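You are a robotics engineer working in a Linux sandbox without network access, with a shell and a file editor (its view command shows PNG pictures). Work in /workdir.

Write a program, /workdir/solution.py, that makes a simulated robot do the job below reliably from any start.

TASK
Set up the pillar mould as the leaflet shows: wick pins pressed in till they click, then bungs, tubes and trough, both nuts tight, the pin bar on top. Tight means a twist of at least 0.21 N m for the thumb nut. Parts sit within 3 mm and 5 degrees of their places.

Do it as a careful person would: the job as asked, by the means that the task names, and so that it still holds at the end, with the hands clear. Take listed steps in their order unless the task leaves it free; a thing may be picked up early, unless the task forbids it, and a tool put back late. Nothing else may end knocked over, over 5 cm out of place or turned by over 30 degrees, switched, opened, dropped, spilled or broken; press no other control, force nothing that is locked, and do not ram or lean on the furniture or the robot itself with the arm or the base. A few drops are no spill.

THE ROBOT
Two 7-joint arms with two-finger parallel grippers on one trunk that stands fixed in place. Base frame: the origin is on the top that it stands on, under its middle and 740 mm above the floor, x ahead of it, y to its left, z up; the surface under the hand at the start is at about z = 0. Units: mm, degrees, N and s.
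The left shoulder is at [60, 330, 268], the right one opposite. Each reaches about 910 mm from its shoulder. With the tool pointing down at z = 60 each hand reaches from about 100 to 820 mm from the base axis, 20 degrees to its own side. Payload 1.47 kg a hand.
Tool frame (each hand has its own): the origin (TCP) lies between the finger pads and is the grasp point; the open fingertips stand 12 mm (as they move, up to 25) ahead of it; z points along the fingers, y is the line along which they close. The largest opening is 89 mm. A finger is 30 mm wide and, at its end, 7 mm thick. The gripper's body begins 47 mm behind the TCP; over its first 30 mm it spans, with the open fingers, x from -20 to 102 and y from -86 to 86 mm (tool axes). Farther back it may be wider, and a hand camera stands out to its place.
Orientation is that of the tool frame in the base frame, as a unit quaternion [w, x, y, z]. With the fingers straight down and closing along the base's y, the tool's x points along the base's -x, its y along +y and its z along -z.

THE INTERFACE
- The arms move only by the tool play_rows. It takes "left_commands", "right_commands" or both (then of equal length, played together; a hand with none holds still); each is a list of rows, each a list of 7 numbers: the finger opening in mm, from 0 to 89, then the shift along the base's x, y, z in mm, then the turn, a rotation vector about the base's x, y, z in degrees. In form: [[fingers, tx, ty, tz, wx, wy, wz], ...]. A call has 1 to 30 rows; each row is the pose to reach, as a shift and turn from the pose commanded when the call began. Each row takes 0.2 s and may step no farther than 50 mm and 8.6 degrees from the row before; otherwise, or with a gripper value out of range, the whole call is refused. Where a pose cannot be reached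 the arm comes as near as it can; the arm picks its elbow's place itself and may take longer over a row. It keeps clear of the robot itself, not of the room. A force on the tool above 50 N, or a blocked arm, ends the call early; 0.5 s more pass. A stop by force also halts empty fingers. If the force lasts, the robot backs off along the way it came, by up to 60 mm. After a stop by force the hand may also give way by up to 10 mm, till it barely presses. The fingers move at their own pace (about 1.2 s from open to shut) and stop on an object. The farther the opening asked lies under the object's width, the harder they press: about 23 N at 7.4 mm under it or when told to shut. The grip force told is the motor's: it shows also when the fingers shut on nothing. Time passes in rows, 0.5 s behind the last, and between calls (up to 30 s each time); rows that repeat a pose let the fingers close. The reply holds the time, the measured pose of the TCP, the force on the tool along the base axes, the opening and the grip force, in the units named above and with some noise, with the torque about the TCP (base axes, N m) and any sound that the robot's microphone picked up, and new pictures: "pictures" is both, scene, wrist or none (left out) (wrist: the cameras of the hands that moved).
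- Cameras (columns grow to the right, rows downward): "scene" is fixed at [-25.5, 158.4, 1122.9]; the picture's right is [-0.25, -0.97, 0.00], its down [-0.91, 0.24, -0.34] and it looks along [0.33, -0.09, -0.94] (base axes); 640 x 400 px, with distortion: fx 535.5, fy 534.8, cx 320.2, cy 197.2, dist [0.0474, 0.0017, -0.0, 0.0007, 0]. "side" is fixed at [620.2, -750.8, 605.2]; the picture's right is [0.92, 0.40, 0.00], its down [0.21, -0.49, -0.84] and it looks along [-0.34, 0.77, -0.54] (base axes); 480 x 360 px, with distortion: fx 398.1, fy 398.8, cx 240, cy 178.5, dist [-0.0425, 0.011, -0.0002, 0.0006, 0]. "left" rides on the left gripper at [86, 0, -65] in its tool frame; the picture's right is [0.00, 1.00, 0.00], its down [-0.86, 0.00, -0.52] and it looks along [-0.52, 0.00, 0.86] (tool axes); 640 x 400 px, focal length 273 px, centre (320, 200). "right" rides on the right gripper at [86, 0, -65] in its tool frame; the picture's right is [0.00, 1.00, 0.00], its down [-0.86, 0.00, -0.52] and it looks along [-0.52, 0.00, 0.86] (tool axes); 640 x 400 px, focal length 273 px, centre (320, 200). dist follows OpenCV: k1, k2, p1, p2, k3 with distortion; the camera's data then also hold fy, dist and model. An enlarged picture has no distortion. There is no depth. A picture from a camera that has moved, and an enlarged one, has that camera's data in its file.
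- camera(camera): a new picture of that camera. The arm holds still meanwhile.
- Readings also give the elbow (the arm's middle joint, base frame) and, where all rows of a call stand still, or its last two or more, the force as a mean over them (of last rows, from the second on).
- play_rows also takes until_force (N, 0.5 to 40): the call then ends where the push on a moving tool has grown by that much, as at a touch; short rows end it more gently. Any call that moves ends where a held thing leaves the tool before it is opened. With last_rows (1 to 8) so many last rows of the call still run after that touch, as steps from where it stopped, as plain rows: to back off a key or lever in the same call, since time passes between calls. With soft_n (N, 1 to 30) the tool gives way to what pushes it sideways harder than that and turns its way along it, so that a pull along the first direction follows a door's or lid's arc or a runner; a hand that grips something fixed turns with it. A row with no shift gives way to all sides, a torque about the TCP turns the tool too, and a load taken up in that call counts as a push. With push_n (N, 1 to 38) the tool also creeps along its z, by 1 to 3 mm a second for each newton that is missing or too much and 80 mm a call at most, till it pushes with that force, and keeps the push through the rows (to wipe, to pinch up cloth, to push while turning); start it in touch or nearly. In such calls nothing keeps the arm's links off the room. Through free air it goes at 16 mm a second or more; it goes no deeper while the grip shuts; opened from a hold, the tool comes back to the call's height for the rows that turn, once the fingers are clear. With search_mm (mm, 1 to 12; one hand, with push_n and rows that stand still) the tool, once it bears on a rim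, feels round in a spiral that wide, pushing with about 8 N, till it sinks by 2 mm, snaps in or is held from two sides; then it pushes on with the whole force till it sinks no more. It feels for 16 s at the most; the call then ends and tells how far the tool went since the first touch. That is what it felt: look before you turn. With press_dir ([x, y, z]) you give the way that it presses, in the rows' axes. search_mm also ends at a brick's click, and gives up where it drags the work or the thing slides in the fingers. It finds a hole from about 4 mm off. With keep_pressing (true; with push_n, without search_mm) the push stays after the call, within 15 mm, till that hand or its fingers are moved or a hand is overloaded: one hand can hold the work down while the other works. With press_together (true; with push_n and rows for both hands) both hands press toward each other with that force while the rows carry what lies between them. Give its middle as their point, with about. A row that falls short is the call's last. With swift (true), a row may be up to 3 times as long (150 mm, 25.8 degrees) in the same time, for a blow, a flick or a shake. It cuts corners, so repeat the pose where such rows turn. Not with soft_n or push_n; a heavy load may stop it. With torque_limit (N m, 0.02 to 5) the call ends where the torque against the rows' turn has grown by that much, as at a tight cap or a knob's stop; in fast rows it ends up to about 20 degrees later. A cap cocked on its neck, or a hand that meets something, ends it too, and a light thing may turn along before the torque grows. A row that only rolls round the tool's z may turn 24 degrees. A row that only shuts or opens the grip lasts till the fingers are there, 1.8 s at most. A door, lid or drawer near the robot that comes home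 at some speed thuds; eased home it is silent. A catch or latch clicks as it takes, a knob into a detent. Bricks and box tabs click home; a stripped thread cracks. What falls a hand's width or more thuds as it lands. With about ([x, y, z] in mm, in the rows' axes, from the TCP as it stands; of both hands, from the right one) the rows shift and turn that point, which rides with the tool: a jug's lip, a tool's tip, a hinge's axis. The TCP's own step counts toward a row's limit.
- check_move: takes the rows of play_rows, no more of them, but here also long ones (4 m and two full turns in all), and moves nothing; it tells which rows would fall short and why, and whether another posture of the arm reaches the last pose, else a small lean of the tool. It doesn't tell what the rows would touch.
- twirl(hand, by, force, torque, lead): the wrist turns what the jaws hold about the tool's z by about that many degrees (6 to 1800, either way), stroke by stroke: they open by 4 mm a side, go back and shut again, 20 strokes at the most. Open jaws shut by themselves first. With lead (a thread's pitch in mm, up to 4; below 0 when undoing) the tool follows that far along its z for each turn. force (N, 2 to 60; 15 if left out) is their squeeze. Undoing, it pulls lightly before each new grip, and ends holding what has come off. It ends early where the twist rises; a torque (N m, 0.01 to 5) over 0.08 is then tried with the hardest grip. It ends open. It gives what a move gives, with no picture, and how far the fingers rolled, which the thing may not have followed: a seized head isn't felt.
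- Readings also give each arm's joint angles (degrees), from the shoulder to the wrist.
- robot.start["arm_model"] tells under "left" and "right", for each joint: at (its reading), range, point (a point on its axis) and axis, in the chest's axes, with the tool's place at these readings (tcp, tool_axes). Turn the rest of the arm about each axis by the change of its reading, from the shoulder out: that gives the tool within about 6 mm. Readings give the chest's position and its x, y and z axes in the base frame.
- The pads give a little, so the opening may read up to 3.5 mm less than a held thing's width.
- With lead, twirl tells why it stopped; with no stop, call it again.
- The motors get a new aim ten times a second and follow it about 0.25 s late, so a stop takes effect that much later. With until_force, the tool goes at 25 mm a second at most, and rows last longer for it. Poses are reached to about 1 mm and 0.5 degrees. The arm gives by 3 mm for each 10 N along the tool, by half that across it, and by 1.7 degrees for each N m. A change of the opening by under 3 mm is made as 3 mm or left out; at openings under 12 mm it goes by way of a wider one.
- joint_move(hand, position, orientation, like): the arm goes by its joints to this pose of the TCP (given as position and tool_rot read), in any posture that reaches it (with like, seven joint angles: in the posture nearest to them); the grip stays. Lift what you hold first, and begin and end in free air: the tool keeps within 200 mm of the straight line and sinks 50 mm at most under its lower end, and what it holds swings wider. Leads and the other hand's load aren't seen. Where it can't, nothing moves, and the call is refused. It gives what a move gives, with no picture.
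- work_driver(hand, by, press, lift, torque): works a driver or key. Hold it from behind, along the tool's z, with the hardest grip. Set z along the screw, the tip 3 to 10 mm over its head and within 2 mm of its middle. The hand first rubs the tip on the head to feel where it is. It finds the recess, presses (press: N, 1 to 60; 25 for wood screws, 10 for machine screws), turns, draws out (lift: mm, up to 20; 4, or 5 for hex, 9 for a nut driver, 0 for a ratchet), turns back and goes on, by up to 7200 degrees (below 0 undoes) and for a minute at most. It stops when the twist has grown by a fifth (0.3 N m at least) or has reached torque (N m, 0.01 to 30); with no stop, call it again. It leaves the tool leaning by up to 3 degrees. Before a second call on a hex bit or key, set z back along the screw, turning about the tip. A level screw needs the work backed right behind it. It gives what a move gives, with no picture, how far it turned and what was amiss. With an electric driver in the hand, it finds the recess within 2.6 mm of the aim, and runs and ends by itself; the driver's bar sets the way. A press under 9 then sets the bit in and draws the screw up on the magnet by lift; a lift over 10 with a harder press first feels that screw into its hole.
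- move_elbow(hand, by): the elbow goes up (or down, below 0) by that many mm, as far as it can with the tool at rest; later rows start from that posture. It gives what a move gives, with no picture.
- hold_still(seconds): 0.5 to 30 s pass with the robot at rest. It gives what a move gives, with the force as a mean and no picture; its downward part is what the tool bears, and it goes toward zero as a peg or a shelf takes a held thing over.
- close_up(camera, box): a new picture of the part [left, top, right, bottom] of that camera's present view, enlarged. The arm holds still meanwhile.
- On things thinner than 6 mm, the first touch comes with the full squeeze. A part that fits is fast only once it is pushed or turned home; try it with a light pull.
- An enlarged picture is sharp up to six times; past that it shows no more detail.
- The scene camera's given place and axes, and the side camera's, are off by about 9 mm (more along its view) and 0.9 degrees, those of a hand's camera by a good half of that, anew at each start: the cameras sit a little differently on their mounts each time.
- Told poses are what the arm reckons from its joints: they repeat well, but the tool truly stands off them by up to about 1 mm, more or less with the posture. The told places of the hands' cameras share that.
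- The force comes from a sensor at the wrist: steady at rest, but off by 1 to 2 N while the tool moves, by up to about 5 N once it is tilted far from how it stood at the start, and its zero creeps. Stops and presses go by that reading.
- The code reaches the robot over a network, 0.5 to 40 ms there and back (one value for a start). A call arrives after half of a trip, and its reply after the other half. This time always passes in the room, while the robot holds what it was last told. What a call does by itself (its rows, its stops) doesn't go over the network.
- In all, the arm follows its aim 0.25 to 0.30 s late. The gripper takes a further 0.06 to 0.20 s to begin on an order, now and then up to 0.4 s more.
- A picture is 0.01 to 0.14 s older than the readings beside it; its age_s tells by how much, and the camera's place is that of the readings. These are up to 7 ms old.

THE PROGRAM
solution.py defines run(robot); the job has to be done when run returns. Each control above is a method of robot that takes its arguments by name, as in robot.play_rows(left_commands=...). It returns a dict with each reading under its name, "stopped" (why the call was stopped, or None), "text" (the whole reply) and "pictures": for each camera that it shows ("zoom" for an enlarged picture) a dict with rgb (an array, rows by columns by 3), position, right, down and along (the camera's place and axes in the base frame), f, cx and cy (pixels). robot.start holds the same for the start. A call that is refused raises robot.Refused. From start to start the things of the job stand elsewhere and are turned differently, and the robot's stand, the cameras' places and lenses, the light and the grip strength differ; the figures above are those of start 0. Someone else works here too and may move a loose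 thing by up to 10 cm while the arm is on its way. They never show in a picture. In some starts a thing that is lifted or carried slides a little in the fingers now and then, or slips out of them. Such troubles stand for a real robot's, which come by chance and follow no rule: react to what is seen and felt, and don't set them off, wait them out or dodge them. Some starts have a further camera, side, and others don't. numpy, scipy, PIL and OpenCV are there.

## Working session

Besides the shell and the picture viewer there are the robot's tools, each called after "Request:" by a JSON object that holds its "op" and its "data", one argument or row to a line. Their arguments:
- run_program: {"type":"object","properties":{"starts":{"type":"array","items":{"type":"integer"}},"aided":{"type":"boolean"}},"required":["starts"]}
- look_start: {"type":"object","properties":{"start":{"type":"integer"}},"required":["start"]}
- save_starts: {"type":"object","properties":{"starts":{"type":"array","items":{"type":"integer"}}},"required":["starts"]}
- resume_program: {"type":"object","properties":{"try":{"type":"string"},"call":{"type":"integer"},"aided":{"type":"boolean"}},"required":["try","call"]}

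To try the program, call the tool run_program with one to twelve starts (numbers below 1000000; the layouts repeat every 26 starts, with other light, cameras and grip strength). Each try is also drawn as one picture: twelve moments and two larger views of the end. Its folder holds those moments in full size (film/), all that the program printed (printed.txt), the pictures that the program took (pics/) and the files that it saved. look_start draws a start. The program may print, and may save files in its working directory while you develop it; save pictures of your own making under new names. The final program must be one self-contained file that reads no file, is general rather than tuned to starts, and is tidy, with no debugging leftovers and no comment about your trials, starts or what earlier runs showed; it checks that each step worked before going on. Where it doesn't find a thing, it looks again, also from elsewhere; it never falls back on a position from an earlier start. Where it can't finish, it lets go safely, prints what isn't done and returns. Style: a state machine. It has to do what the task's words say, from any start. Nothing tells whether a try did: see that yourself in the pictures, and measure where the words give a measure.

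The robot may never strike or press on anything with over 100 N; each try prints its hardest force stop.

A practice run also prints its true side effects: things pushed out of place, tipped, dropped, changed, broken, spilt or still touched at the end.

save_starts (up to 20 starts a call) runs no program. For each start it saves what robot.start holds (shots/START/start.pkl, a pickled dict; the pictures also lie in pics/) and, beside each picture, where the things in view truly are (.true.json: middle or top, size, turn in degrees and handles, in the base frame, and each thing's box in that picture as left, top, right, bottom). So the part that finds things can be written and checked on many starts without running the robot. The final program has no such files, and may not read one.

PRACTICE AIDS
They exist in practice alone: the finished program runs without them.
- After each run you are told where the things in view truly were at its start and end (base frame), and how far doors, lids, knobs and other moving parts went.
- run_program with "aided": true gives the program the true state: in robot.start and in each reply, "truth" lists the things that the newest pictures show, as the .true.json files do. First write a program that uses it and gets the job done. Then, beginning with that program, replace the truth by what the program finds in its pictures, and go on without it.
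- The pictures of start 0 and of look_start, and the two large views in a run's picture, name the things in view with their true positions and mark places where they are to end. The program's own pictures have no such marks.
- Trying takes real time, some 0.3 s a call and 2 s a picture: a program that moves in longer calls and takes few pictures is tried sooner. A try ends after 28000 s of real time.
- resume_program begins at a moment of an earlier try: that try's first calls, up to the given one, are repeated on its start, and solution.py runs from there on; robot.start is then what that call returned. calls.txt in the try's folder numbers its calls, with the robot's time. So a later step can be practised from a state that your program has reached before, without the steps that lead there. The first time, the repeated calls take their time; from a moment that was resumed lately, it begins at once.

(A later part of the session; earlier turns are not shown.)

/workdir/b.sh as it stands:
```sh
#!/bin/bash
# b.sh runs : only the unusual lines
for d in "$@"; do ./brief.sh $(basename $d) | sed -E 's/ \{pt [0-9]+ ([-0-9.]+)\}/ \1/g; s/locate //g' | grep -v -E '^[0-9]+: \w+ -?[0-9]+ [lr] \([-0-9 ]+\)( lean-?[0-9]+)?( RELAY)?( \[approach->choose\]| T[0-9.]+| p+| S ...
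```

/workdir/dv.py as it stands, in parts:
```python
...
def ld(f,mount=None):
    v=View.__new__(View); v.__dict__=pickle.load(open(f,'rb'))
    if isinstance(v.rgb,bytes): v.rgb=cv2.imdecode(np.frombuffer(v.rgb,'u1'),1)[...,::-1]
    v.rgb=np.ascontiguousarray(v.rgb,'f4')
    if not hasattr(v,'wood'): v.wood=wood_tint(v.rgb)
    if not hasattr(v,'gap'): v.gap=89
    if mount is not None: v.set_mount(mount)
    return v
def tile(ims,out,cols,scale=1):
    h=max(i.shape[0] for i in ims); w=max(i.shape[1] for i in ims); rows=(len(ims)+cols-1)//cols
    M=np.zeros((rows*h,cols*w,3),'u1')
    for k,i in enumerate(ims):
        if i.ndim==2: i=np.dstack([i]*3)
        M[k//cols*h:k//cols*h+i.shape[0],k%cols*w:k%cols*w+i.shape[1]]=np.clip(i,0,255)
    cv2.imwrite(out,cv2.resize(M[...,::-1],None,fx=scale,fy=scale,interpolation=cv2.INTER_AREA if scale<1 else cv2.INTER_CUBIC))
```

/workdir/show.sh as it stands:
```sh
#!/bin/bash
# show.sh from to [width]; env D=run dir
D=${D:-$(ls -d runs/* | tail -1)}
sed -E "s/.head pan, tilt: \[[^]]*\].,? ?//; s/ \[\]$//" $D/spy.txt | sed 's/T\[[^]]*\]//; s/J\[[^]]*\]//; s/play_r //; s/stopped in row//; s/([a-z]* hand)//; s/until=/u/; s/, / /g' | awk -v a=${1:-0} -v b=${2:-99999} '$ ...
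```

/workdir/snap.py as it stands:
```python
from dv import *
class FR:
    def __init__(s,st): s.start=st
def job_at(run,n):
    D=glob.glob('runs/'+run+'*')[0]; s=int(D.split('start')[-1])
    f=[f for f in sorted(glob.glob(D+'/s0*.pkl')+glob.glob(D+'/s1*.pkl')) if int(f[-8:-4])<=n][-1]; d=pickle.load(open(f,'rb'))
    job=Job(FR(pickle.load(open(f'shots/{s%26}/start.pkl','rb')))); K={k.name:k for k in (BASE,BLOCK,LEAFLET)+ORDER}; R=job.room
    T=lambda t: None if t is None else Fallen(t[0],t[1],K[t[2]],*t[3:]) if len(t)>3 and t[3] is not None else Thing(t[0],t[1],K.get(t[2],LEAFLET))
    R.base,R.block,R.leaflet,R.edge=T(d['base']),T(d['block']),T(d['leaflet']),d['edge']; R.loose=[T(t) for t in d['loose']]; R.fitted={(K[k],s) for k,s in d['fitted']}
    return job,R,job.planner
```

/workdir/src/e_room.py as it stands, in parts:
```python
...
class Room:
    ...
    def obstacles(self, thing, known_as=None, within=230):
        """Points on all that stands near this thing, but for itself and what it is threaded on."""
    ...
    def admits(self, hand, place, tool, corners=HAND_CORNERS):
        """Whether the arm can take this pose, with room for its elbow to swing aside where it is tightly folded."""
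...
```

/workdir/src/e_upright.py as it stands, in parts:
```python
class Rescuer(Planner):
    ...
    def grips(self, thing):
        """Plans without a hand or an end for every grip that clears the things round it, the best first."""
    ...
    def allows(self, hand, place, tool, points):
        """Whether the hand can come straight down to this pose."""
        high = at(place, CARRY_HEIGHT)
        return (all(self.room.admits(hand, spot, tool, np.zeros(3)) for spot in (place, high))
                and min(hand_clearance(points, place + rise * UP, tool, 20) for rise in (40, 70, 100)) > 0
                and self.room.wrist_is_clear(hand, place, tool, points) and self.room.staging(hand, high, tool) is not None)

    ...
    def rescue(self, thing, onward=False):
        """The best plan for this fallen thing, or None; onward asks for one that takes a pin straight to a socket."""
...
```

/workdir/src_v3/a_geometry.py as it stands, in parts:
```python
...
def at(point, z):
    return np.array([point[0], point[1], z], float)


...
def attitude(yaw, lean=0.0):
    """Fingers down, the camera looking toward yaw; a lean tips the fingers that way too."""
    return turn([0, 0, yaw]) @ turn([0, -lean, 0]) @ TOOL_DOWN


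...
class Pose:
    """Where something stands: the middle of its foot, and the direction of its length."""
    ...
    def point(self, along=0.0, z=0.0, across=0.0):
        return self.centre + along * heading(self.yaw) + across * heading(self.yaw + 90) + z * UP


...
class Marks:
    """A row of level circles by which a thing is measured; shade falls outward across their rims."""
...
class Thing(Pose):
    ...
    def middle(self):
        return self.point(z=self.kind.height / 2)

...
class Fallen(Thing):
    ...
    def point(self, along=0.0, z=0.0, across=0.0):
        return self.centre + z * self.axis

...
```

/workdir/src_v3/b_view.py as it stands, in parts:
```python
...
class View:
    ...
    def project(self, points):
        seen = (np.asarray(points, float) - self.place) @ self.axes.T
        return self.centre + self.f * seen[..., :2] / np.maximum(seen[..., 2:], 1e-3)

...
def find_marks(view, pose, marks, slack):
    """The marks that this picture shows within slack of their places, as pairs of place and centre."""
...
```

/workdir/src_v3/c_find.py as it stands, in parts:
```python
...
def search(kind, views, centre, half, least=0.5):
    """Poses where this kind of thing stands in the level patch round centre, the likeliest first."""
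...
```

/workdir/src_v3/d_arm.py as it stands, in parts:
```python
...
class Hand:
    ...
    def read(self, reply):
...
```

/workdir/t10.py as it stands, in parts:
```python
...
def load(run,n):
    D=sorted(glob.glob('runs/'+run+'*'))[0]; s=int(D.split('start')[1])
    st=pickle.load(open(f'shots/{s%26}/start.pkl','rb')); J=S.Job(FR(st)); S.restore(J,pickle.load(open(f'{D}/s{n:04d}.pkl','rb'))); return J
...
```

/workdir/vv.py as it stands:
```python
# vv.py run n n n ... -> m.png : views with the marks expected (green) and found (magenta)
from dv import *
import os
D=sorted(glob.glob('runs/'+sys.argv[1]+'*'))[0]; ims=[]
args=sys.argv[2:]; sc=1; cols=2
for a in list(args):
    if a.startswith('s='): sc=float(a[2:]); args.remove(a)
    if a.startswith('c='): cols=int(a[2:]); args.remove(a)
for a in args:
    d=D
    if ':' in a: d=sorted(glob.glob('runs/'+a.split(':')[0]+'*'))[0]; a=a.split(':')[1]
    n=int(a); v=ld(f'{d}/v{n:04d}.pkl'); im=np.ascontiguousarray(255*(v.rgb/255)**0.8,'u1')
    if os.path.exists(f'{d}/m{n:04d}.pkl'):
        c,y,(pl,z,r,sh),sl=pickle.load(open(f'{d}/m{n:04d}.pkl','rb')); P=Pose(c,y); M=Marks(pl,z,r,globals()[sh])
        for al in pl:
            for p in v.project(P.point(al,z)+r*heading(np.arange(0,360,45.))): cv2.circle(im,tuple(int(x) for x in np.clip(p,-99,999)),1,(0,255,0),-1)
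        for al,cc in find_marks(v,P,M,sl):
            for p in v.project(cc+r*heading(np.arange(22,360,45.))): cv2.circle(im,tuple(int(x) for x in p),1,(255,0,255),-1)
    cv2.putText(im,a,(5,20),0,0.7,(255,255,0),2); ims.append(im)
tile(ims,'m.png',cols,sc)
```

View /workdir/m.png

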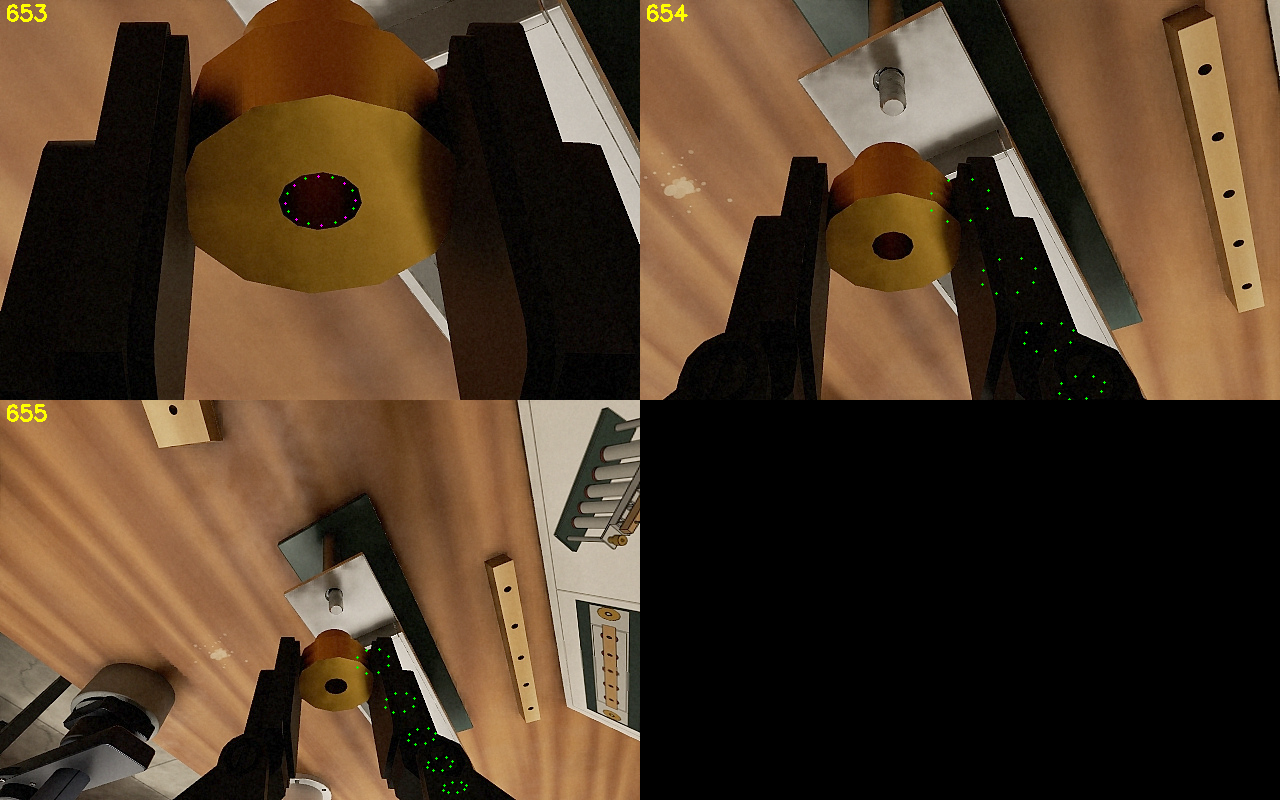

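```bash
cd /workdir; sed -n '/^def until/,$p' runs/047_start1/solution.py | tail -n +6 | head -60; cat dv.py; cat truth.py | head -40
```

```text
import os
def exp(job):
    log('NOTE cwd',os.getcwd())
    R=job.room; job.survey(); rng=np.random.default_rng(int(abs(R.base.centre[1])))
    for kind in (TROUGH,BAR,TROUGH,BAR,TROUGH,BAR):
        th=next((t for t in R.loose if t.kind is kind),None)
        job.kind,job.slot=kind,0.0
        job.plan=th and job.planner.direct(th,0.0)
        if not job.plan: log('NOTE no plan',kind.name); continue
        job.hand=hand=job.plan.hand; state=job.approach
        try:
            while state in (job.approach,job.grasp,job.lift): state=state()
            if state!=job.carry: log('NOTE failed',state.__name__); continue
            if rng.random()<0.6:
                job.target=R.seated(kind,0.0,0.0); place,tool=job.over_slot(kind.above)
                aside=(20+2*kind.width)*heading(wrap(R.base.yaw+90,180))
                job.travel(hand,at(place+aside,CARRY_HEIGHT),tool)
        except Slipped: log('NOTE natural')
        place=job.held().centre; hand.grip(kind.opening); job.robot.hold_still(seconds=2)
        t=[t for t in job.robot.camera(camera='scene')['truth'] if t['name'].endswith(kind.name)]
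        log('NOTE drop',kind.name,place,[(x['centre'],x['yaw'],x['tilt']) for x in t])
        views=job.view_round(at(t[0]['centre'],8) if t else at(place,8),230); log('NOTE views',[v.n for v in views])
        if t and t[0]['tilt']<3 and t[0]['centre'][2]<10: R.loose.append(Thing(at(t[0]['centre'],0),t[0]['yaw'],kind))
def run(robot):
    job=Job(Spy(robot)); exp(job); log('END real %.0f'%(_t.time()-job.robot.t0))
import pickle,glob,sys,time
for f in sorted(glob.glob('/workdir/src/[a-z]_*.py')): exec(compile(open(f).read(),f,'exec'))
from truth import truth
np.set_printoptions(precision=2,suppress=True,linewidth=170)
def ld(f,mount=None):
    v=View.__new__(View); v.__dict__=pickle.load(open(f,'rb'))
    if isinstance(v.rgb,bytes): v.rgb=cv2.imdecode(np.frombuffer(v.rgb,'u1'),1)[...,::-1]
    v.rgb=np.ascontiguousarray(v.rgb,'f4')
    if not hasattr(v,'wood'): v.wood=wood_tint(v.rgb)
    if not hasattr(v,'gap'): v.gap=89
    if mount is not None: v.set_mount(mount)
    return v
def tile(ims,out,cols,scale=1):
    h=max(i.shape[0] for i in ims); w=max(i.shape[1] for i in ims); rows=(len(ims)+cols-1)//cols
    M=np.zeros((rows*h,cols*w,3),'u1')
    for k,i in enumerate(ims):
        if i.ndim==2: i=np.dstack([i]*3)
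        M[k//cols*h:k//cols*h+i.shape[0],k%cols*w:k%cols*w+i.shape[1]]=np.clip(i,0,255)
    cv2.imwrite(out,cv2.resize(M[...,::-1],None,fx=scale,fy=scale,interpolation=cv2.INTER_AREA if scale<1 else cv2.INTER_CUBIC))
import json,glob
def truth(s):
    T={}
    for f in glob.glob(f'/workdir/shots/{s%26}/pics/*.true.json'):
        for t in json.load(open(f))['things']: T[(t['name'],tuple(t['centre']))]=t
    o={}
    for t in T.values(): o.setdefault(t['name'].split()[-1],[]).append(t)
    return o
if __name__=='__main__':
    for s in range(26):
        o=truth(s)
        if s==1: print(o['nut'])
        print(s,' '.join(f"{n}:"+''.join('(%d %d%s)'%(*t['centre'][:2],' %d'%t['yaw'] if n in('base','bar','trough') else '') for t in (v[:1] if n=='pin' else v)) for n,v in sorted(o.items())))
```

```bash
cd /workdir; cat > t44.py <<'F'
from dv import *
import re
ims=[]
for D in sorted(glob.glob('runs/048*')+glob.glob('runs/049*')+glob.glob('runs/051*')):
    L=open(D+'/spy.txt').read().split('\n'); slot=None
    for i,l in enumerate(L):
        if '# PLAN' in l: p=l.split(); kind,slot=p[2],float(p[3])
        if '> carry -> feed' in l and kind=='nut':
            ns=[int(x.split()[2]) for x in L[i-6:i] if '# marks' in x and 'r11.6' in x]
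            n=ns[0]; v=ld(f'{D}/v{n:04d}.pkl'); c,y,_,_=pickle.load(open(f'{D}/m{n:04d}.pkl','rb')); P=Pose(c,y)
            T=[re.search(r't[\d.]+ \[([^\]]*)\]',x).group(1) for x in L[i:i+8] if 'TOUCH' in x][:1]
            out=[]
            for r,sh in ((2.7,bright),(3.0,bright),(3.4,bright)):
                f=find_marks(v,P,Marks((slot,),126,r,sh),6)
                out.append(' '.join('%.1f,%.1f'%tuple((cc-P.point(a))[:2]) for a,cc in f) or 'NONE')
            print(D[5:],n,slot,out,P.point(slot).round(1)[:2],T)
            px=v.project(P.point(slot,126)).astype(int); im=cv2.copyMakeBorder(v.rgb.astype('u1'),60,60,60,60,cv2.BORDER_CONSTANT)
            x,yy=np.clip(px,0,[639,399]); ims.append(cv2.resize(im[yy+20:yy+100,x+20:x+100],(160,160)))
tile(ims,'m.png',8,1)
F
timeout 300 python3 t44.py
```

```text
048_start28 608 -160.0 ['NONE', 'NONE', 'NONE'] [368.2  68.5] ['369.2, 68.8, 155.4']
048_start28 729 160.0 ['NONE', 'NONE', 'NONE'] [354.2 387.4] ['353.2, 388.5, 154.6']
048_start39 617 -160.0 ['NONE', 'NONE', 'NONE'] [326.7 -64.2] ['327.0, -63.6, 155.7']
048_start39 687 160.0 ['NONE', 'NONE', 'NONE'] [321.7 256.4] ['321.9, 256.2, 155.0']
049_start72 1092 -160.0 ['NONE', 'NONE', 'NONE'] [ 324.  -159.3] ['324.0, -158.3, 162.5']
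049_start72 1249 160.0 ['NONE', 'NONE', 'NONE'] [341.4 160.9] ['342.5, 162.1, 163.8']
049_start73 998 -160.0 ['NONE', 'NONE', 'NONE'] [ 331. -144.] ['333.5, -144.0, 154.5']
051_start100 594 -160.0 ['NONE', 'NONE', 'NONE'] [ 338.9 -237.6] ['339.2, -237.4, 161.8']
051_start100 651 160.0 ['NONE', 'NONE', 'NONE'] [340.7  82.7] ['340.8, 82.9, 163.5']
051_start101 683 -160.0 ['-0.0,0.4', 'NONE', 'NONE'] [ 268.8 -124.6] ['268.6, -125.0, 155.5']
051_start101 715 160.0 ['NONE', 'NONE', 'NONE'] [320.5 190.1] ['322.1, 190.6, 161.5']
051_start102 984 -160.0 ['1.8,0.8', 'NONE', 'NONE'] [349.4   2.8] ['350.8, 3.3, 155.2']
051_start102 1050 160.0 ['NONE', 'NONE', 'NONE'] [330.5 322.4] ['328.7, 321.5, 162.3']
051_start85 750 -160.0 ['NONE', 'NONE', 'NONE'] [ 338.6 -269. ] ['338.0, -267.4, 162.5']
051_start85 810 160.0 ['2.3,-1.9', '2.3,-1.9', 'NONE'] [331.8  52. ] ['332.3, 52.7, 163.7']
051_start86 833 -160.0 ['2.9,-0.5', 'NONE', 'NONE'] [ 285.2 -122.1] ['286.6, -123.0, 154.7']
051_start86 887 160.0 ['NONE', 'NONE', 'NONE'] [311.2 196.1] ['310.2, 197.0, 155.0']
051_start90 1207 -160.0 ['NONE', 'NONE', 'NONE'] [ 321.9 -167.9] ['322.6, -168.0, 154.6']
051_start90 1271 160.0 ['NONE', 'NONE', 'NONE'] [324.  152.1] ['324.6, 151.9, 154.4']
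051_start92 1316 -160.0 ['0.5,0.9', '0.5,0.9', 'NONE'] [330.2 -90.6] ['331.0, -89.6, 161.2']
051_start92 1351 160.0 ['0.2,-0.7', '0.2,-0.7', 'NONE'] [322.8 230.3] ['322.9, 228.8, 155.3']
051_start95 707 -160.0 ['NONE', 'NONE', 'NONE'] [330.5  31. ] ['330.9, 30.7, 161.1']
051_start95 786 160.0 ['NONE', 'NONE', 'NONE'] [355.6 350.1] ['355.9, 349.6, 162.3']
051_start97 620 -160.0 ['NONE', 'NONE', 'NONE'] [ 339.1 -245.8] ['338.4, -246.3, 155.4']
051_start97 654 160.0 ['3.0,0.0', 'NONE', 'NONE'] [319.1  73.6] ['319.1, 74.3, 162.9']
```

View /workdir/m.png

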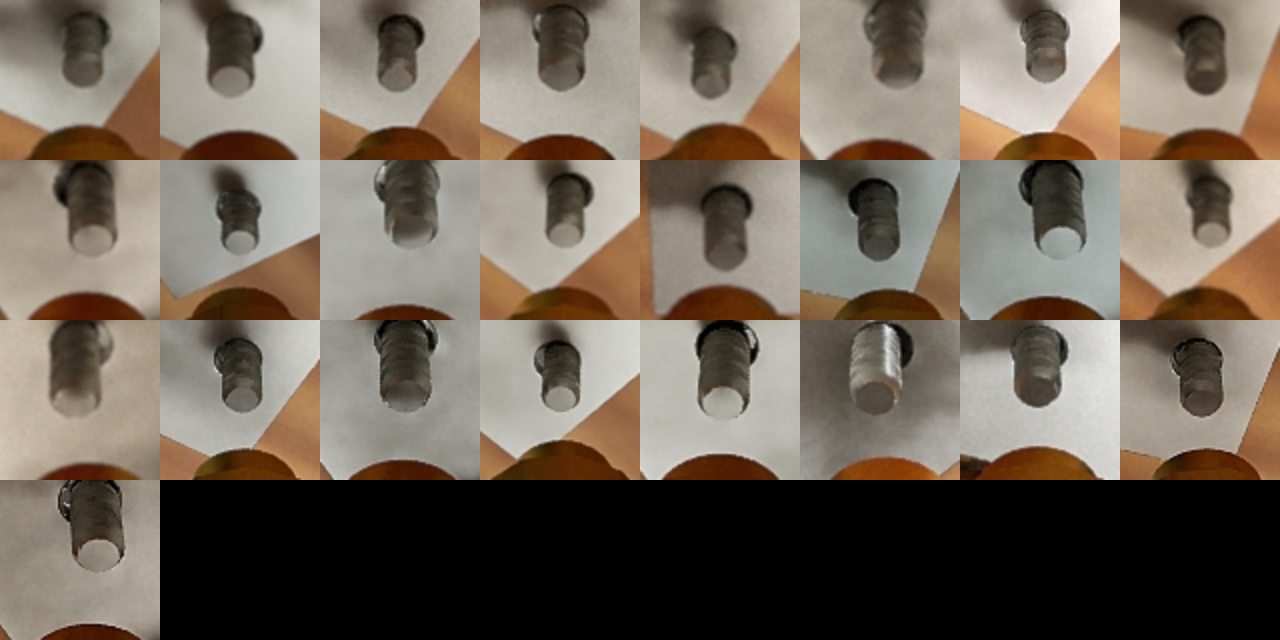

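```bash
cd /workdir; W=230 ./b.sh runs/051_start81 runs/051_start88 | head -70
```

```text
== 051_start81
63: pin -100 l (258 452) T122.6 T123.3 T114.0 {out 102.0} T115.3 ppp SNAP@99
102: pin 100 l (259 494) T122.8 T124.2 T114.0 {out 102.0} T115.3 pppp SNAP@137
140: pin -50 l (259 533) {inject} THUD@154 {pin [168, 171, 174] 269,150,2/90 230,162,61/89 197,138,14/91} 0.0 0.8 0.0 0.6 1.0 0.5
186: pin -50 r (269 218) lean-20 {pin [213, 216, 219] 271,147,2/90 229,165,62/90 197,138,15/90} 0.0 1.0 0.0 0.6 1.0 0.7
231: pin -50 r (273 214) lean-20 {pin [258, 261, 264] 271,147,2/90 229,155,61/89 226,181,61/89} -0.6 1.0 0.0 0.7 1.0 0.4
276: pin -50 l (274 214) lean20 {pin [300, 303, 306] 271,147,2/90 228,165,62/90 195,138,14/90} 0.0 0.9 0.0 0.9 1.0 0.2
318: pin -50 r (274 214) lean20 {pin [345, 348, 351] 271,146,2/90 229,155,62/89 227,174,62/90} -1.0 1.0 0.0 0.6 0.0 0.7
363: pin -50 l (275 214) lean20 {pin [387, 390, 393] 272,146,2/90 230,164,64/90 231,131,62/89} -1.0 1.0 0.0 0.9 0.0 0.5
405: pin -50 l (277 213) lean20 {pin [427, 430, 433] 277,143,2/90 229,163,62/91} 0.0 0.8 0.0 0.7 0.0 0.5
445: pin -50 l (280 210) lean-38 {pin [467, 470, 473] 278,143,2/90 229,165,62/90 277,115,1/90} 0.0 0.8 0.0 0.0 0.0 1.0
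485: pin -50 l (259 573) T122.3 T124.1 T114.1 {out 102.1} T115.2 ppp SNAP@516
519: pin 50 l (259 613) T122.4 T123.5 T113.6 {out 101.6} T114.9 ppp SNAP@550 END real 1616
== 051_start88
62: pin -100 l (242 427) T122.5 T123.8 T114.0 {out 102.0} T115.2 ppp SNAP@97
100: pin 100 l (249 465) T122.8 T122.8 T113.7 {out 101.7} T123.4 T122.4 T121.5 T121.8 T121.9 T123.5 T113.4 {out 101.4} T123.4 T114.8 ppp SNAP@159
162: pin -50 l (256 504) T122.8 T123.6 T114.0 {out 102.0} T123.0 T122.4 T116.9 ppp SNAP@201
204: pin 50 l (263 544) {inject} THUD@218 {pin [234, 237, 240] 280,249,2/90} 0.0 0.6 0.0 0.3 -0.8 0.7
252: pin 50 l (300 314) lean20 {pin [276, 279, 282] 287,249,1/90 202,132,13/86} 0.0 0.0 0.0 -0.9 -1.0 -0.2
294: pin 50 l (319 308) {pin [316, 319, 323] 192,133,14/89} 0.0 0.0 -1.0 0.0 0.0 0.0
337: pin 50 l (187 201) lean-20 {pin [365, 369, 372] NONE} {pin [376, 380, 383] 199,21,14/91} 0.0 0.0 0.0 0.0 0.0 0.0
397: pin 50 r (194 88) {pin [426, 430, 433] 200,20,13/90} 0.0 0.0 0.0 0.0 0.0 0.0
447: pin 50 r (194 87) {pin [476, 480, 483] 201,20,14/91} 0.0 0.0 0.0 0.0 0.0 0.0
497: pin 50 l (195 87) {pin [523, 527, 530] 203,20,14/91} 0.0 0.0 0.0 0.0 0.0 0.0
544: pin 50 l (198 87) RELAY {pin [570, 574, 577] 202,19,13/91} 0.0 0.0 0.0 0.0 0.0 -0.9
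591: pin 50 r (196 86) {pin [619, 623, 626] 205,19,13/90} 0.0 0.0 0.0 0.0 0.0 0.0
640: pin 50 r (212 -48) lean8 RELAY LEFT@651 {pin [669, 673, 676] 200,18,14/91} 0.0 0.0 0.0 0.0 0.0 -1.0
690: pin 50 l (206 -50) {pin [715, 719, 722] 201,17,15/90} 0.0 0.0 0.0 0.0 0.0 0.0
736: pin 50 r (207 -50) {pin [763, 766, 770] 195,130,15/90} 0.0 0.0 -0.9 0.0 0.0 0.0
786: pin 50 l (188 197) lean20 {pin [815, 818, 822] 200,121,14/90 207,61,9/91} 0.0 0.0 0.0 0.0 -1.0 0.0
836: pin 50 r (195 189) {pin [864, 867, 871] 208,122,15/90 215,59,9/92} 0.0 0.0 0.0 0.0 0.0 0.0
885: pin 50 r (213 54) RELAY {pin [916, 919, 922] 217,11,14/91} 0.0 0.0 0.0 0.0 0.0 0.0
934: pin 50 r (221 -57) RELAY LEFT@945 {pin [962, 965, 968] 213,10,14/90} 0.0 0.0 0.0 0.0 0.0 0.0
980: pin 50 r (218 -57) RELAY {pin [1006, 1009, 1013] 204,122,14/90 238,18,65/90} 0.0 0.0 0.0 0.0 0.0 0.0
1027: pin 50 l (208 54) RELAY {pin [1055, 1058, 1062] 236,29,65/93 204,122,15/90} 0.0 0.0 0.0 0.0 0.0 0.0
1075: pin 50 r (241 -38) {pin [1101, 1105, 1108] 210,10,14/91} 0.0 0.0 0.0 0.0 0.0 0.0
1122: pin 50 r (215 -57) lean8 RELAY LEFT@1133 {pin [1151, 1155, 1158] 204,9,14/91} {pin [1172, 1175, 1178] 518,-22,43/87 535,-49,53/95 516,-50,24/94} 0.0 0.0 0.0 0.0 0.0 0.0
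1190: pin 50 r (520 -89) lean-20 T91.4 {pin [1213, 1216, 1219] NONE} {pin [1233, 1236, 1239] 516,-49,26/95 521,-29,28/88 516,-76,30/87} {pin [1253, 1256, 1259] 278,236,2/90} 0.0 0.8 0.0 0.7 -0.9 0.2
1271: pin 50 l (298 300) lean-20 {pin [1295, 1298, 1301] 280,238,1/90} 0.0 0.0 0.0 -0.6 -1.0 -1.0
1313: pin 50 l (310 298) {pin [1337, 1340, 1343] 272,219,1/90} 0.0 0.0 0.0 -0.7 -0.9 0.6
1355: pin 50 l (295 282) lean38 {pin [1379, 1382, 1385] 272,220,2/90} 0.0 0.0 0.0 -1.0 -1.0 0.3 END real 3045
```

```bash
cd /workdir; W=210 ./b.sh runs/051_start90 runs/051_start85 runs/051_start92 runs/051_start100 runs/051_start102 runs/051_start101| head -70
```

```text
== 051_start90
62: pin -100 l (276 256) {inject} THUD@80 {pin [95, 98, 101] 381,-90,10/84} 0.0 1.0 0.0 0.0 0.0 0.0
113: pin -100 r (357 -27) lean25 RELAY {pin [144, 147, 150] 426,-78,19/90} 0.7 -1.0 0.0 -1.0 1.0 -1.0
215: pin 100 l (251 335) lean-15 T122.6 T123.8 T114.8 {out 102.8} T124.8 T123.3 T122.7 T123.3 T122.1 ppp SNAP@260
263: pin -50 l (240 372) lean-15 THUD@278 LEFT@278 {pin [293, 296, 299] 399,223,2/90} 0.0 0.1 0.0 -0.2 0.0 0.0
311: pin -50 l (419 158) lean-8 RELAY T27.3 {pin [345, 348, 351] 215,117,17/90 197,73,14/89} 0.0 -1.0 0.0 -1.0 0.0 0.0
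363: pin -50 r (282 119) RELAY {pin [397, 400, 403] 218,118,17/90 196,76,14/91} 0.0 -0.9 0.0 -1.0 0.0 0.0
415: pin -50 r (286 121) RELAY {pin [447, 450, 453] 219,118,17/91 197,76,11/95} 0.0 -1.0 0.0 -0.5 0.0 0.0
465: pin -50 r (287 121) RELAY {pin [498, 501, 504] 218,117,18/90 197,76,14/90} 0.0 -1.0 0.0 -1.0 0.0 0.0
516: pin -50 r (285 120) RELAY {pin [548, 551, 554] 218,117,17/90 197,72,13/89} 0.0 -1.0 0.0 -1.0 0.0 0.0
566: pin -50 r (285 121) RELAY {pin [599, 602, 605] 218,118,17/91 196,75,14/89} 0.0 -1.0 0.0 0.2 0.0 0.0
617: pin -50 r (286 121) RELAY {pin [649, 652, 655] 218,118,17/90 197,75,14/89} 0.0 -1.0 0.0 -1.0 0.0 0.0
667: pin -50 r (150 114) RELAY T40.2 {pin [704, 707, 710] 220,117,18/90 196,76,14/91} 0.0 0.1 0.0 1.0 0.0 0.0
722: pin -50 l (288 120) lean-45 nomark@740 nomark@741 nomark@741 T137.2 ppp SNAP@747
827: bung 0 l (400 373) {slid} T37.8
880: bung 0 l (400 370) T115.7 {reseat 0.0 let_go}
893: bung 50 l (448 436) REFUSED@894 POP@920 SNAP@921
1063: tube -50 r (518 -356) nomark@1081 {slid} T96.7
1252: nut 160 r (304 -384) nomark@1271 no-base@1272 nomark@1272 T154.4 w157 w154 w150 w153!
1284: bar 0 r (423 -100) {inject} THUD@1300 no-bar@1305 no-bar@1314 {bar [1314, 1317, 1320] 429,-63,8/0}
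1327: bar 0 r (428 -64) T178.1 T178.1 T178.2 T172.0 POP@1359 SNAP@1361 T177.9 T177.8 T171.8 POP@1370 POP, POP@1371 SNAP, SNAP@1373 T172.2 POP@1375 T172.1 T178.0 T178.0 T172.0 POP, POP@1390 SNAP@1391 T172.0 T172
1462: bar 0 r (428 -63) T152.2 {reseat 50.0 let_go}
1475: pin 50 l (324 42) T151.3 {reseat 100.0 let_go}
1485: pin 100 l (324 92) T152.3 {reseat -100.0 let_go}
1498: pin -100 r (322 -108) T151.8 {reseat -50.0 let_go}
1508: pin -50 r (323 -58) {reseat 0.0 press} ppppp SNAP@1519 END real 4108
== 051_start85
59: pin -100 r (264 108) T121.7 T122.8 T113.8 {out 101.8} T122.1 T122.5 T122.9 T122.5 T122.9 T122.7 T114.0 {out 102.0} T123.7 T122.2 T123.7 T115.1 ppp SNAP@122
125: pin 100 r (264 146) {inject} THUD@139 {pin [156, 160, 163] 251,10,8/84} 0.0 1.0 0.0 0.7 0.0 -0.2
177: pin 100 l (300 56) RELAY T25.5 T52.2 {pin [209, 212, 215] 264,116,31/90} -1.0 0.7 -0.9 1.0 -1.0 1.0
227: pin 100 r (197 120) lean-55 T150.2 T149.9 T139.9 {out 129.1} T141.2 ppp SNAP@259
590: tube -50 r (530 -366) {slid} T92.4
789: nut 160 r (230 -135) nomark@810 no-base@811 nomark@811 T163.7 T163.7 T163.0 w157 w154 w150 w153!
831: bar 0 r (435 -61) {inject} END real 2252
== 051_start92
64: pin -100 l (328 379) T123.4 T123.7 T114.7 {out 102.7} T123.7 T122.9 T121.8 ppp SNAP@105
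163: pin 50 l (349 498) T122.4 T122.7 T114.3 {out 102.3} T124.2 T124.3 T122.4 T123.1 T115.4 pppp SNAP@207
288: bung 0 l (443 468) THUD@303 LEFT@303 {bung [318, 321, 324] 457,297,9/175}
324: bung 0 r (457 296) lean35 RELAY T27.2 {bung [359, 362, 365] 529,-233,14/108}
365: bung 0 r (528 -242) RELAY T26.6 {bung [396, 399, 402] 530,-224,14/110}
402: bung 0 r (523 -231) RELAY T26.2 {bung [432, 435, 438] 530,-223,14/111}
438: bung 0 r (524 -230) RELAY T26.4 {bung [468, 471, 474] 531,-225,14/109}
474: bung 0 r (524 -232) RELAY T26.1 {bung [504, 507, 510] 531,-224,13/110}
510: bung 0 r (524 -230) RELAY T25.3 {bung [540, 543, 546] 531,-224,14/109}
546: bung 0 r (524 -231) RELAY T25.2 {bung [576, 579, 582] 530,-223,14/109}
582: bung 0 r (524 -230) RELAY T25.8 {bung [612, 615, 618] 530,-223,14/109}
618: bung 0 r (524 -230) RELAY T26.5 {bung [648, 651, 654] 530,-224,14/110}
654: bung 0 r (524 -230) RELAY T26.4 {bung [684, 687, 690] 531,-224,13/110}
690: bung 0 r (524 -231) RELAY T25.7 {bung [720, 723, 726] 530,-225,14/110}
726: bung 0 r (523 -231) RELAY LEFT@739 {bung [754, 757, 760] 540,-205,10/0}
786: bung 50 l (164 284) lean30 RELAY SHORT@798 [grasp->choose]
799: bung 50 l (161 288) lean30 RELAY chk-short@806 chk-short@807 THUD@817 LEFT@817 {bung [838, 842, 846] 98,116,15/108}
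846: bung 50 l (92 109) lean15 RELAY T30.3 {bung [887, 891, 894] 134,-56,15/103}
894: bung 50 l (124 -58) lean25 RELAY THUD@908 LEFT@908 {bung [926, 929, 932] 192,-57,15/108}
932: bung 50 l (183 -56) lean15 RELAY T24.1 {bung [965, 968, 971] 465,357,10/0}
971: bung 50 l (464 357) nomark@979 {bung [993, 996, 999] 533,376,10/0}
1024: bung 50 l (534 376) T116.0 {reseat 50.0 let_go}
1033: bung 100 l (194 373) lean-30 RELAY SHORT@1044 [grasp->choose]
1330: nut 160 r (283 -288) nomark@1351 nomark@1352 nomark@1352 T155.3 w157 w154 w153 w154!
1365: bar 0 l (438 80) {inject} END real 3408
== 051_start100
 REFUSED@2 nomark@38
492: tube -100 r (162 -270) lean-30 RELAY chk-short@498 T93.9
632: nut 160 r (263 -477) nomark@651 no-base@652 nomark@652 T163.5 w156 w153 w150 w154!
666: bar 0 r (456 -50) {inject} END real 2030
== 051_start102
64: pin -100 l (148 511) T122.7 T123.7 T114.5 {out 102.5} T115.6 ppp SNAP@99
102: pin 100 l (163 545) T122.4 T123.5 T114.3 {out 102.3} T119.5 ppp SNAP@136
164: pin 50 l (200 617) T121.6 T123.7 T113.7 {out 101.7} T115.6 ppp SNAP@195
251: bung -50 l (448 454) {slid} T36.2
```

```bash
cd /workdir; D=runs/051_start81 ./show.sh 186 450 200 | grep -A9 "choose -> shove" | grep -v -E "hold_s|joint_|^--" | cut -c1-150 | head -70; grep PLAN runs/051_start81/spy.txt | sed -n 4,11p | cut -c1-140
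```

```text
   # > choose -> shove
187 r t307.0 [190.8 -687.4 379.8] F[0.0 0.1 0.2]  g0.0 
192 r t316.5 [265.2 231.4 285.0] F[0.0 0.0 -0.1]  g0.0 
194 r u4.0 t323.1 [264.9 231.5 137.0] F[-0.1 0.0 0.1]  g0.0 
195 r u4.0 t327.0 [264.5 231.1 54.0] F[-0.2 0.2 0.1]  g0.0 
196 r u3 t330.2 [265.0 231.0 28.9] F[-0.1 0.2 0.3]  g0.0 
   # > choose -> shove
232 r t388.9 [189.9 -687.5 379.9] F[0.0 0.2 -0.1]  g0.0 
237 r t397.8 [268.0 226.3 284.9] F[-0.3 -0.3 0.1]  g0.0 
239 r u4.0 t404.3 [268.5 226.4 137.6] F[-0.3 0.1 0.2]  g0.0 
240 r u4.0 t408.3 [268.4 226.4 53.6] F[-0.2 0.0 0.0]  g0.0 
241 r u3 t411.4 [268.2 226.5 28.5] F[-0.3 -0.1 0.0]  g0.0 
   # > choose -> shove
277 l t475.9 [356.5 216.0 284.9] F[-0.2 -0.7 -0.3]  g0.0 
280 l t479.4 [269.0 226.6 284.8] F[0.0 -0.3 -0.3]  g0.0 
282 l u4.0 t486.0 [268.8 226.4 137.5] F[0.1 -0.3 -0.1]  g0.0 
283 l u4.0 t490.0 [268.5 226.4 53.9] F[0.1 -0.4 -0.3]  g0.0 
284 l u3 t493.1 [269.0 226.8 29.1] F[0.4 -0.2 -0.3]  g0.0 
285 l u6 t494.9 [267.5 203.2 29.1] F[0.3 -0.4 -0.3]  g0.0 
286 l t496.8 [267.5 203.7 285.0] F[-0.1 -0.3 -0.3]  g0.0 
   # > choose -> shove
319 r t549.1 [190.8 -686.5 380.1] F[0.1 0.1 0.0]  g0.0 
324 r t557.8 [269.5 226.5 285.4] F[0.4 0.7 0.8]  g0.0 
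326 r u4.0 t564.4 [269.5 226.4 137.1] F[-0.2 0.1 0.0]  g0.0 
327 r u4.0 t568.4 [269.3 226.5 53.7] F[0.1 0.1 0.0]  g0.0 
328 r u3 t571.5 [269.5 226.4 28.1] F[0.2 0.1 0.5]  g0.0 
   # > choose -> shove
364 l t636.2 [356.8 215.4 284.9] F[0.1 -0.9 -0.5]  g0.0 
367 l t640.2 [263.4 226.6 284.8] F[0.1 -0.8 -1.1]  g0.0 
369 l u4.0 t646.8 [264.3 225.6 137.7] F[0.5 -0.7 -0.8]  g0.0 
370 l u4.0 t650.8 [263.9 226.1 53.8] F[0.4 -0.8 -0.7]  g0.0 
371 l u3 t653.9 [264.2 225.7 28.9] F[0.5 -0.9 -0.6]  g0.0 
372 l u6 t655.7 [267.3 203.2 28.8] F[0.3 -1.0 -0.5]  g0.0 
373 l t657.6 [267.3 203.3 285.4] F[0.3 -0.9 -0.5]  g0.0 
   # > choose -> shove
406 l t721.0 [357.7 215.1 284.8] F[-0.1 -0.9 -0.5]  g0.0 
410 l u4.0 t730.8 [264.5 123.4 137.1] F[-0.2 -0.2 -0.2]  g0.0 
411 l u4.0 t734.7 [265.7 122.7 53.7] F[-0.2 -0.5 -0.2]  g0.0 
412 l u3 t737.9 [265.6 123.3 29.2] F[-0.3 -0.4 -0.2]  g0.0 
413 l u6 t739.6 [269.4 99.9 28.7] F[-0.4 -0.4 -0.3]  g0.0 
414 l t742.1 [268.8 101.3 284.9] F[-0.2 -0.5 -0.5]  g0.0 
   # > shove -> hunt
   # > choose -> shove
446 l t812.3 [362.1 211.9 285.1] F[0.0 -0.5 -0.4]  g0.0 
450 l u4.0 t822.3 [266.2 115.7 137.8] F[0.2 -0.7 -0.9]  g0.0 
   # PLAN pin -50.0 right (268.8 218.0 2 -90.1) lean -20 yaw -45 -45 room 0.0 spot None real 436 Shove end -20
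   # PLAN pin -50.0 right (273.4 214.4 2 -92.3) lean -20 yaw -2 -2 room 0.0 spot None real 549 Shove end -20
   # PLAN pin -50.0 left (273.8 214.5 2 -92.5) lean 20 yaw 177 177 room 0.0 spot None real 661 Shove end 20
   # PLAN pin -50.0 right (274.2 214.1 2 -92.7) lean 20 yaw 177 177 room 0.0 spot None real 748 Shove end 20
   # PLAN pin -50.0 left (274.6 213.9 2 -92.9) lean 20 yaw 505 505 room 0.0 spot None real 853 Shove end 20
   # PLAN pin -50.0 left (276.9 213.0 2 -93.7) lean 20 yaw 280 280 room 0.0 spot None real 954 Shove end 20
   # PLAN pin -50.0 left (280.4 210.4 2 -93.0) lean -38 yaw 260 260 room 0.0 spot None real 1064 Shove end -38
   # PLAN pin -50.0 left (258.7 572.9 6 90.6) lean 0.0 yaw 241 120 room 14.0 spot None real 1189 Plan end 0
```

```bash
cd /workdir; python3 vv.py 051_start81:171 051_start81:174 051_start81:473 051_start88:237 051_start88:240 051_start88:1385 c=3 s=0.66
```

```text
Traceback (most recent call last):
  File "/workdir/vv.py", line 4, in <module>
    D=sorted(glob.glob('runs/'+sys.argv[1]+'*'))[0]; ims=[]
      ~~~~~~~~~~~~~~~~~~~~~~~~~~~~~~~~~~~~~~~~~~^^^
IndexError: list index out of range
```

View /workdir/m.png

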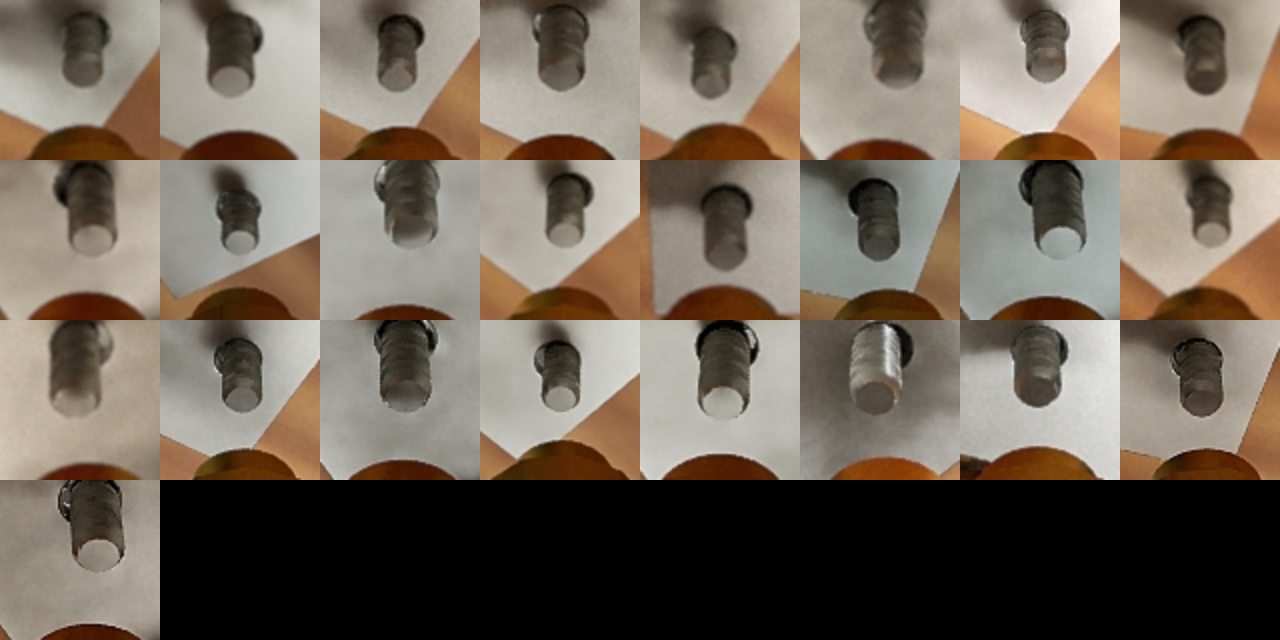

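```bash
cd /workdir; python3 vv.py 051_start81 171 174 473 051_start88:237 051_start88:240 051_start88:1385 c=3 s=0.66; cat > t45.py <<'F'
from snap import *
for run,n in (('051_start81',186),('051_start88',252),('051_start88',1271),('051_start88',1355)):
    J,R,P=job_at(run,n)
    print(run,'base',R.base.centre,R.base.yaw,[(t.kind.name,t.middle().round(),round(t.yaw)) for t in R.loose if t.kind.long or isinstance(t,Fallen)],R.fitted and len(R.fitted))
F
timeout 100 python3 t45.py
```

```text
051_start81 base [329.64 199.16   0.  ] 90.0332666033766 [('trough', array([216., 196.,   8.]), 95), ('bar', array([471., 196.,   8.]), 92), ('pin', array([269., 150.,   2.]), -90)] 2
051_start88 base [347.75  57.21   0.  ] 98.31836769609562 [('trough', array([228.,  79.,   8.]), 90), ('bar', array([ 465., -167.,    8.]), 95), ('pin', array([280., 249.,   2.]), -107)] 3
051_start88 base [347.75  57.21   0.  ] 98.31836769609562 [('trough', array([228.,  79.,   8.]), 90), ('bar', array([ 465., -167.,    8.]), 95), ('pin', array([278., 236.,   2.]), -107)] 3
051_start88 base [347.75  57.21   0.  ] 98.31836769609562 [('trough', array([228.,  79.,   8.]), 90), ('bar', array([ 465., -167.,    8.]), 95), ('pin', array([272., 219.,   2.]), -110)] 3
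```

View /workdir/m.png

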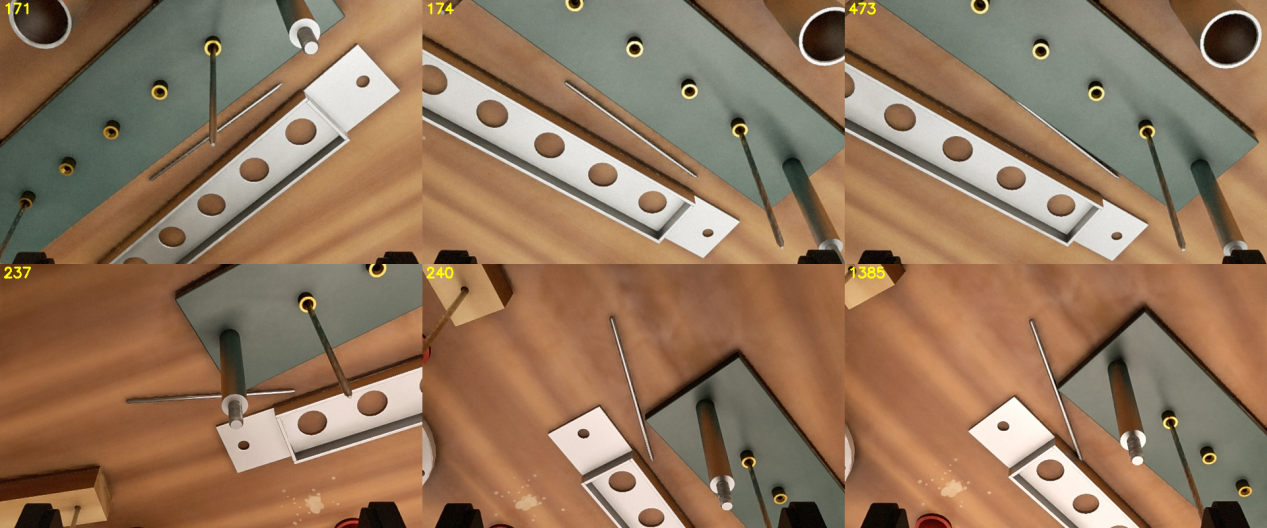

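```bash
cd /workdir; cat > t45.py <<'F'
from snap import *
for run,n in (('051_start81',186),('051_start88',252),('051_start88',1355),('051_start90',363),('051_start92',402)):
    J,R,P=job_at(run,n)
    th=[t for t in R.loose if isinstance(t,Fallen)][0]; t0=time.time()
    G=P.grips(th); print(run,n,th.middle().round(),round(th.yaw),th.sure,'grips',len(G),'%.1fs'%(time.time()-t0), 'block',R.block.centre.round(),round(R.block.yaw),'leaflet',R.leaflet.centre.round())
    pts=R.obstacles(th,th,400); seen=set()
    for g in G:
        key=(round(g.yaw),g.lean,round(g.tipping))
        if key in seen: continue
        seen.add(key); tool=attitude(g.yaw,g.lean)
        if len(seen)>14: break
        print('  ',key,'st %.0f'%((g.grip+tool[:,2]*20-th.centre)@th.axis),'room %.1f'%g.room,'op',g.opening,[(h.name[0],[int(R.admits(h,s,tool,np.zeros(3))) for s in (g.grip,at(g.grip,285))],int(P.allows(h,g.grip,tool,pts))) for h in R.hands])
    t0=time.time(); p=P.rescue(th); print('  ->',p and (p.hand.name,p.yaw,p.lean,p.tipping,p.spot and p.spot.middle().round()),'%.1fs'%(time.time()-t0))
F
timeout 500 python3 t45.py
```

```text
051_start81 186 [269. 150.   2.] -90 False grips 0 0.1s block [259. 533.   0.] 91 leaflet [528. 229.   0.]
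  -> None 0.1s
051_start88 252 [280. 249.   2.] -107 True grips 4 0.1s block [250. 465.   0.] 80 leaflet [517.  74.   0.]
   (-107, 8, 0) st 53 room 4.6 op 18 [('l', [1, 1], 0), ('r', [0, 0], 0)]
   (73, -8, 0) st 53 room 4.6 op 18 [('l', [1, 1], 0), ('r', [0, 0], 0)]
  -> None 0.2s
051_start88 1355 [272. 219.   2.] -110 False grips 0 0.1s block [250. 465.   0.] 80 leaflet [517.  74.   0.]
  -> None 0.1s
051_start90 363 [215. 117.  18.] -178 False grips 172 0.2s block [251. 334.   0.] 107 leaflet [504. -58.   0.]
   (2, 0, 0) st 67 room 10.0 op 18 [('l', [1, 1], 1), ('r', [1, 1], 1)]
   (-178, 0, 0) st 118 room 10.0 op 18 [('l', [1, 1], 0), ('r', [0, 0], 0)]
   (2, 8, 0) st 54 room 10.0 op 18 [('l', [1, 1], 1), ('r', [1, 1], 1)]
   (2, -8, 0) st 80 room 10.0 op 18 [('l', [1, 1], 1), ('r', [1, 1], 1)]
   (-178, 8, 0) st 123 room 10.0 op 18 [('l', [1, 1], 1), ('r', [0, 0], 0)]
   (-178, -8, 0) st 77 room 10.0 op 18 [('l', [1, 1], 0), ('r', [1, 1], 1)]
   (-178, 15, 0) st 124 room 10.0 op 18 [('l', [1, 1], 1), ('r', [1, 1], 1)]
   (2, -15, 0) st 124 room 10.0 op 18 [('l', [1, 1], 1), ('r', [1, 1], 1)]
   (2, -30, 0) st 125 room 10.0 op 18 [('l', [1, 1], 1), ('r', [1, 1], 1)]
   (2, 15, 0) st 112 room 4.4 op 18 [('l', [1, 1], 0), ('r', [0, 0], 0)]
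   (-178, -15, 0) st 112 room 4.4 op 18 [('l', [1, 1], 0), ('r', [0, 0], 0)]
   (-178, -30, 0) st 110 room 8.9 op 18 [('l', [1, 1], 0), ('r', [0, 0], 0)]
   (2, 35, 0) st 111 room 8.0 op 18 [('l', [1, 1], 1), ('r', [0, 0], 0)]
   (-178, -45, 0) st 111 room 10.0 op 18 [('l', [1, 1], 1), ('r', [0, 0], 0)]
  -> ('right', 2.2710195190195464, 0, -0.0, array([218., 117.,  18.])) 2.4s
051_start92 402 [ 530. -224.   14.] 47 False grips 878 0.6s block [342. 459.   0.] 80 leaflet [529.  77.   0.]
   (40, 0, 0) st 6 room 10.0 op 48 [('l', [0, 0], 0), ('r', [1, 1], 1)]
   (60, 0, 0) st 6 room 10.0 op 48 [('l', [0, 0], 0), ('r', [1, 1], 1)]
   (200, 0, 0) st 6 room 10.0 op 48 [('l', [0, 0], 0), ('r', [1, 1], 1)]
   (20, 0, 0) st 6 room 10.0 op 48 [('l', [0, 0], 0), ('r', [0, 0], 0)]
   (80, 0, 0) st 6 room 10.0 op 48 [('l', [0, 0], 0), ('r', [1, 1], 1)]
   (260, 0, 0) st 6 room 10.0 op 48 [('l', [0, 0], 0), ('r', [1, 1], 1)]
   (40, -15, 0) st -1 room 10.0 op 48 [('l', [0, 0], 0), ('r', [1, 1], 1)]
   (40, 15, 0) st 10 room 9.9 op 48 [('l', [0, 0], 0), ('r', [1, 1], 1)]
   (220, -15, 0) st 10 room 9.9 op 48 [('l', [0, 0], 0), ('r', [1, 1], 1)]
   (180, 0, 0) st 6 room 10.0 op 48 [('l', [0, 0], 0), ('r', [1, 1], 1)]
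   (60, 15, 0) st 10 room 10.0 op 48 [('l', [0, 0], 0), ('r', [1, 1], 1)]
   (60, -15, 0) st -1 room 10.0 op 48 [('l', [1, 0], 0), ('r', [1, 1], 1)]
   (240, -15, 0) st 10 room 10.0 op 48 [('l', [0, 0], 0), ('r', [1, 1], 1)]
   (100, 0, 0) st 6 room 10.0 op 48 [('l', [0, 0], 0), ('r', [1, 1], 1)]
  -> ('right', 40, 0, 0.0, array([ 530., -225.,   10.])) 0.7s
```

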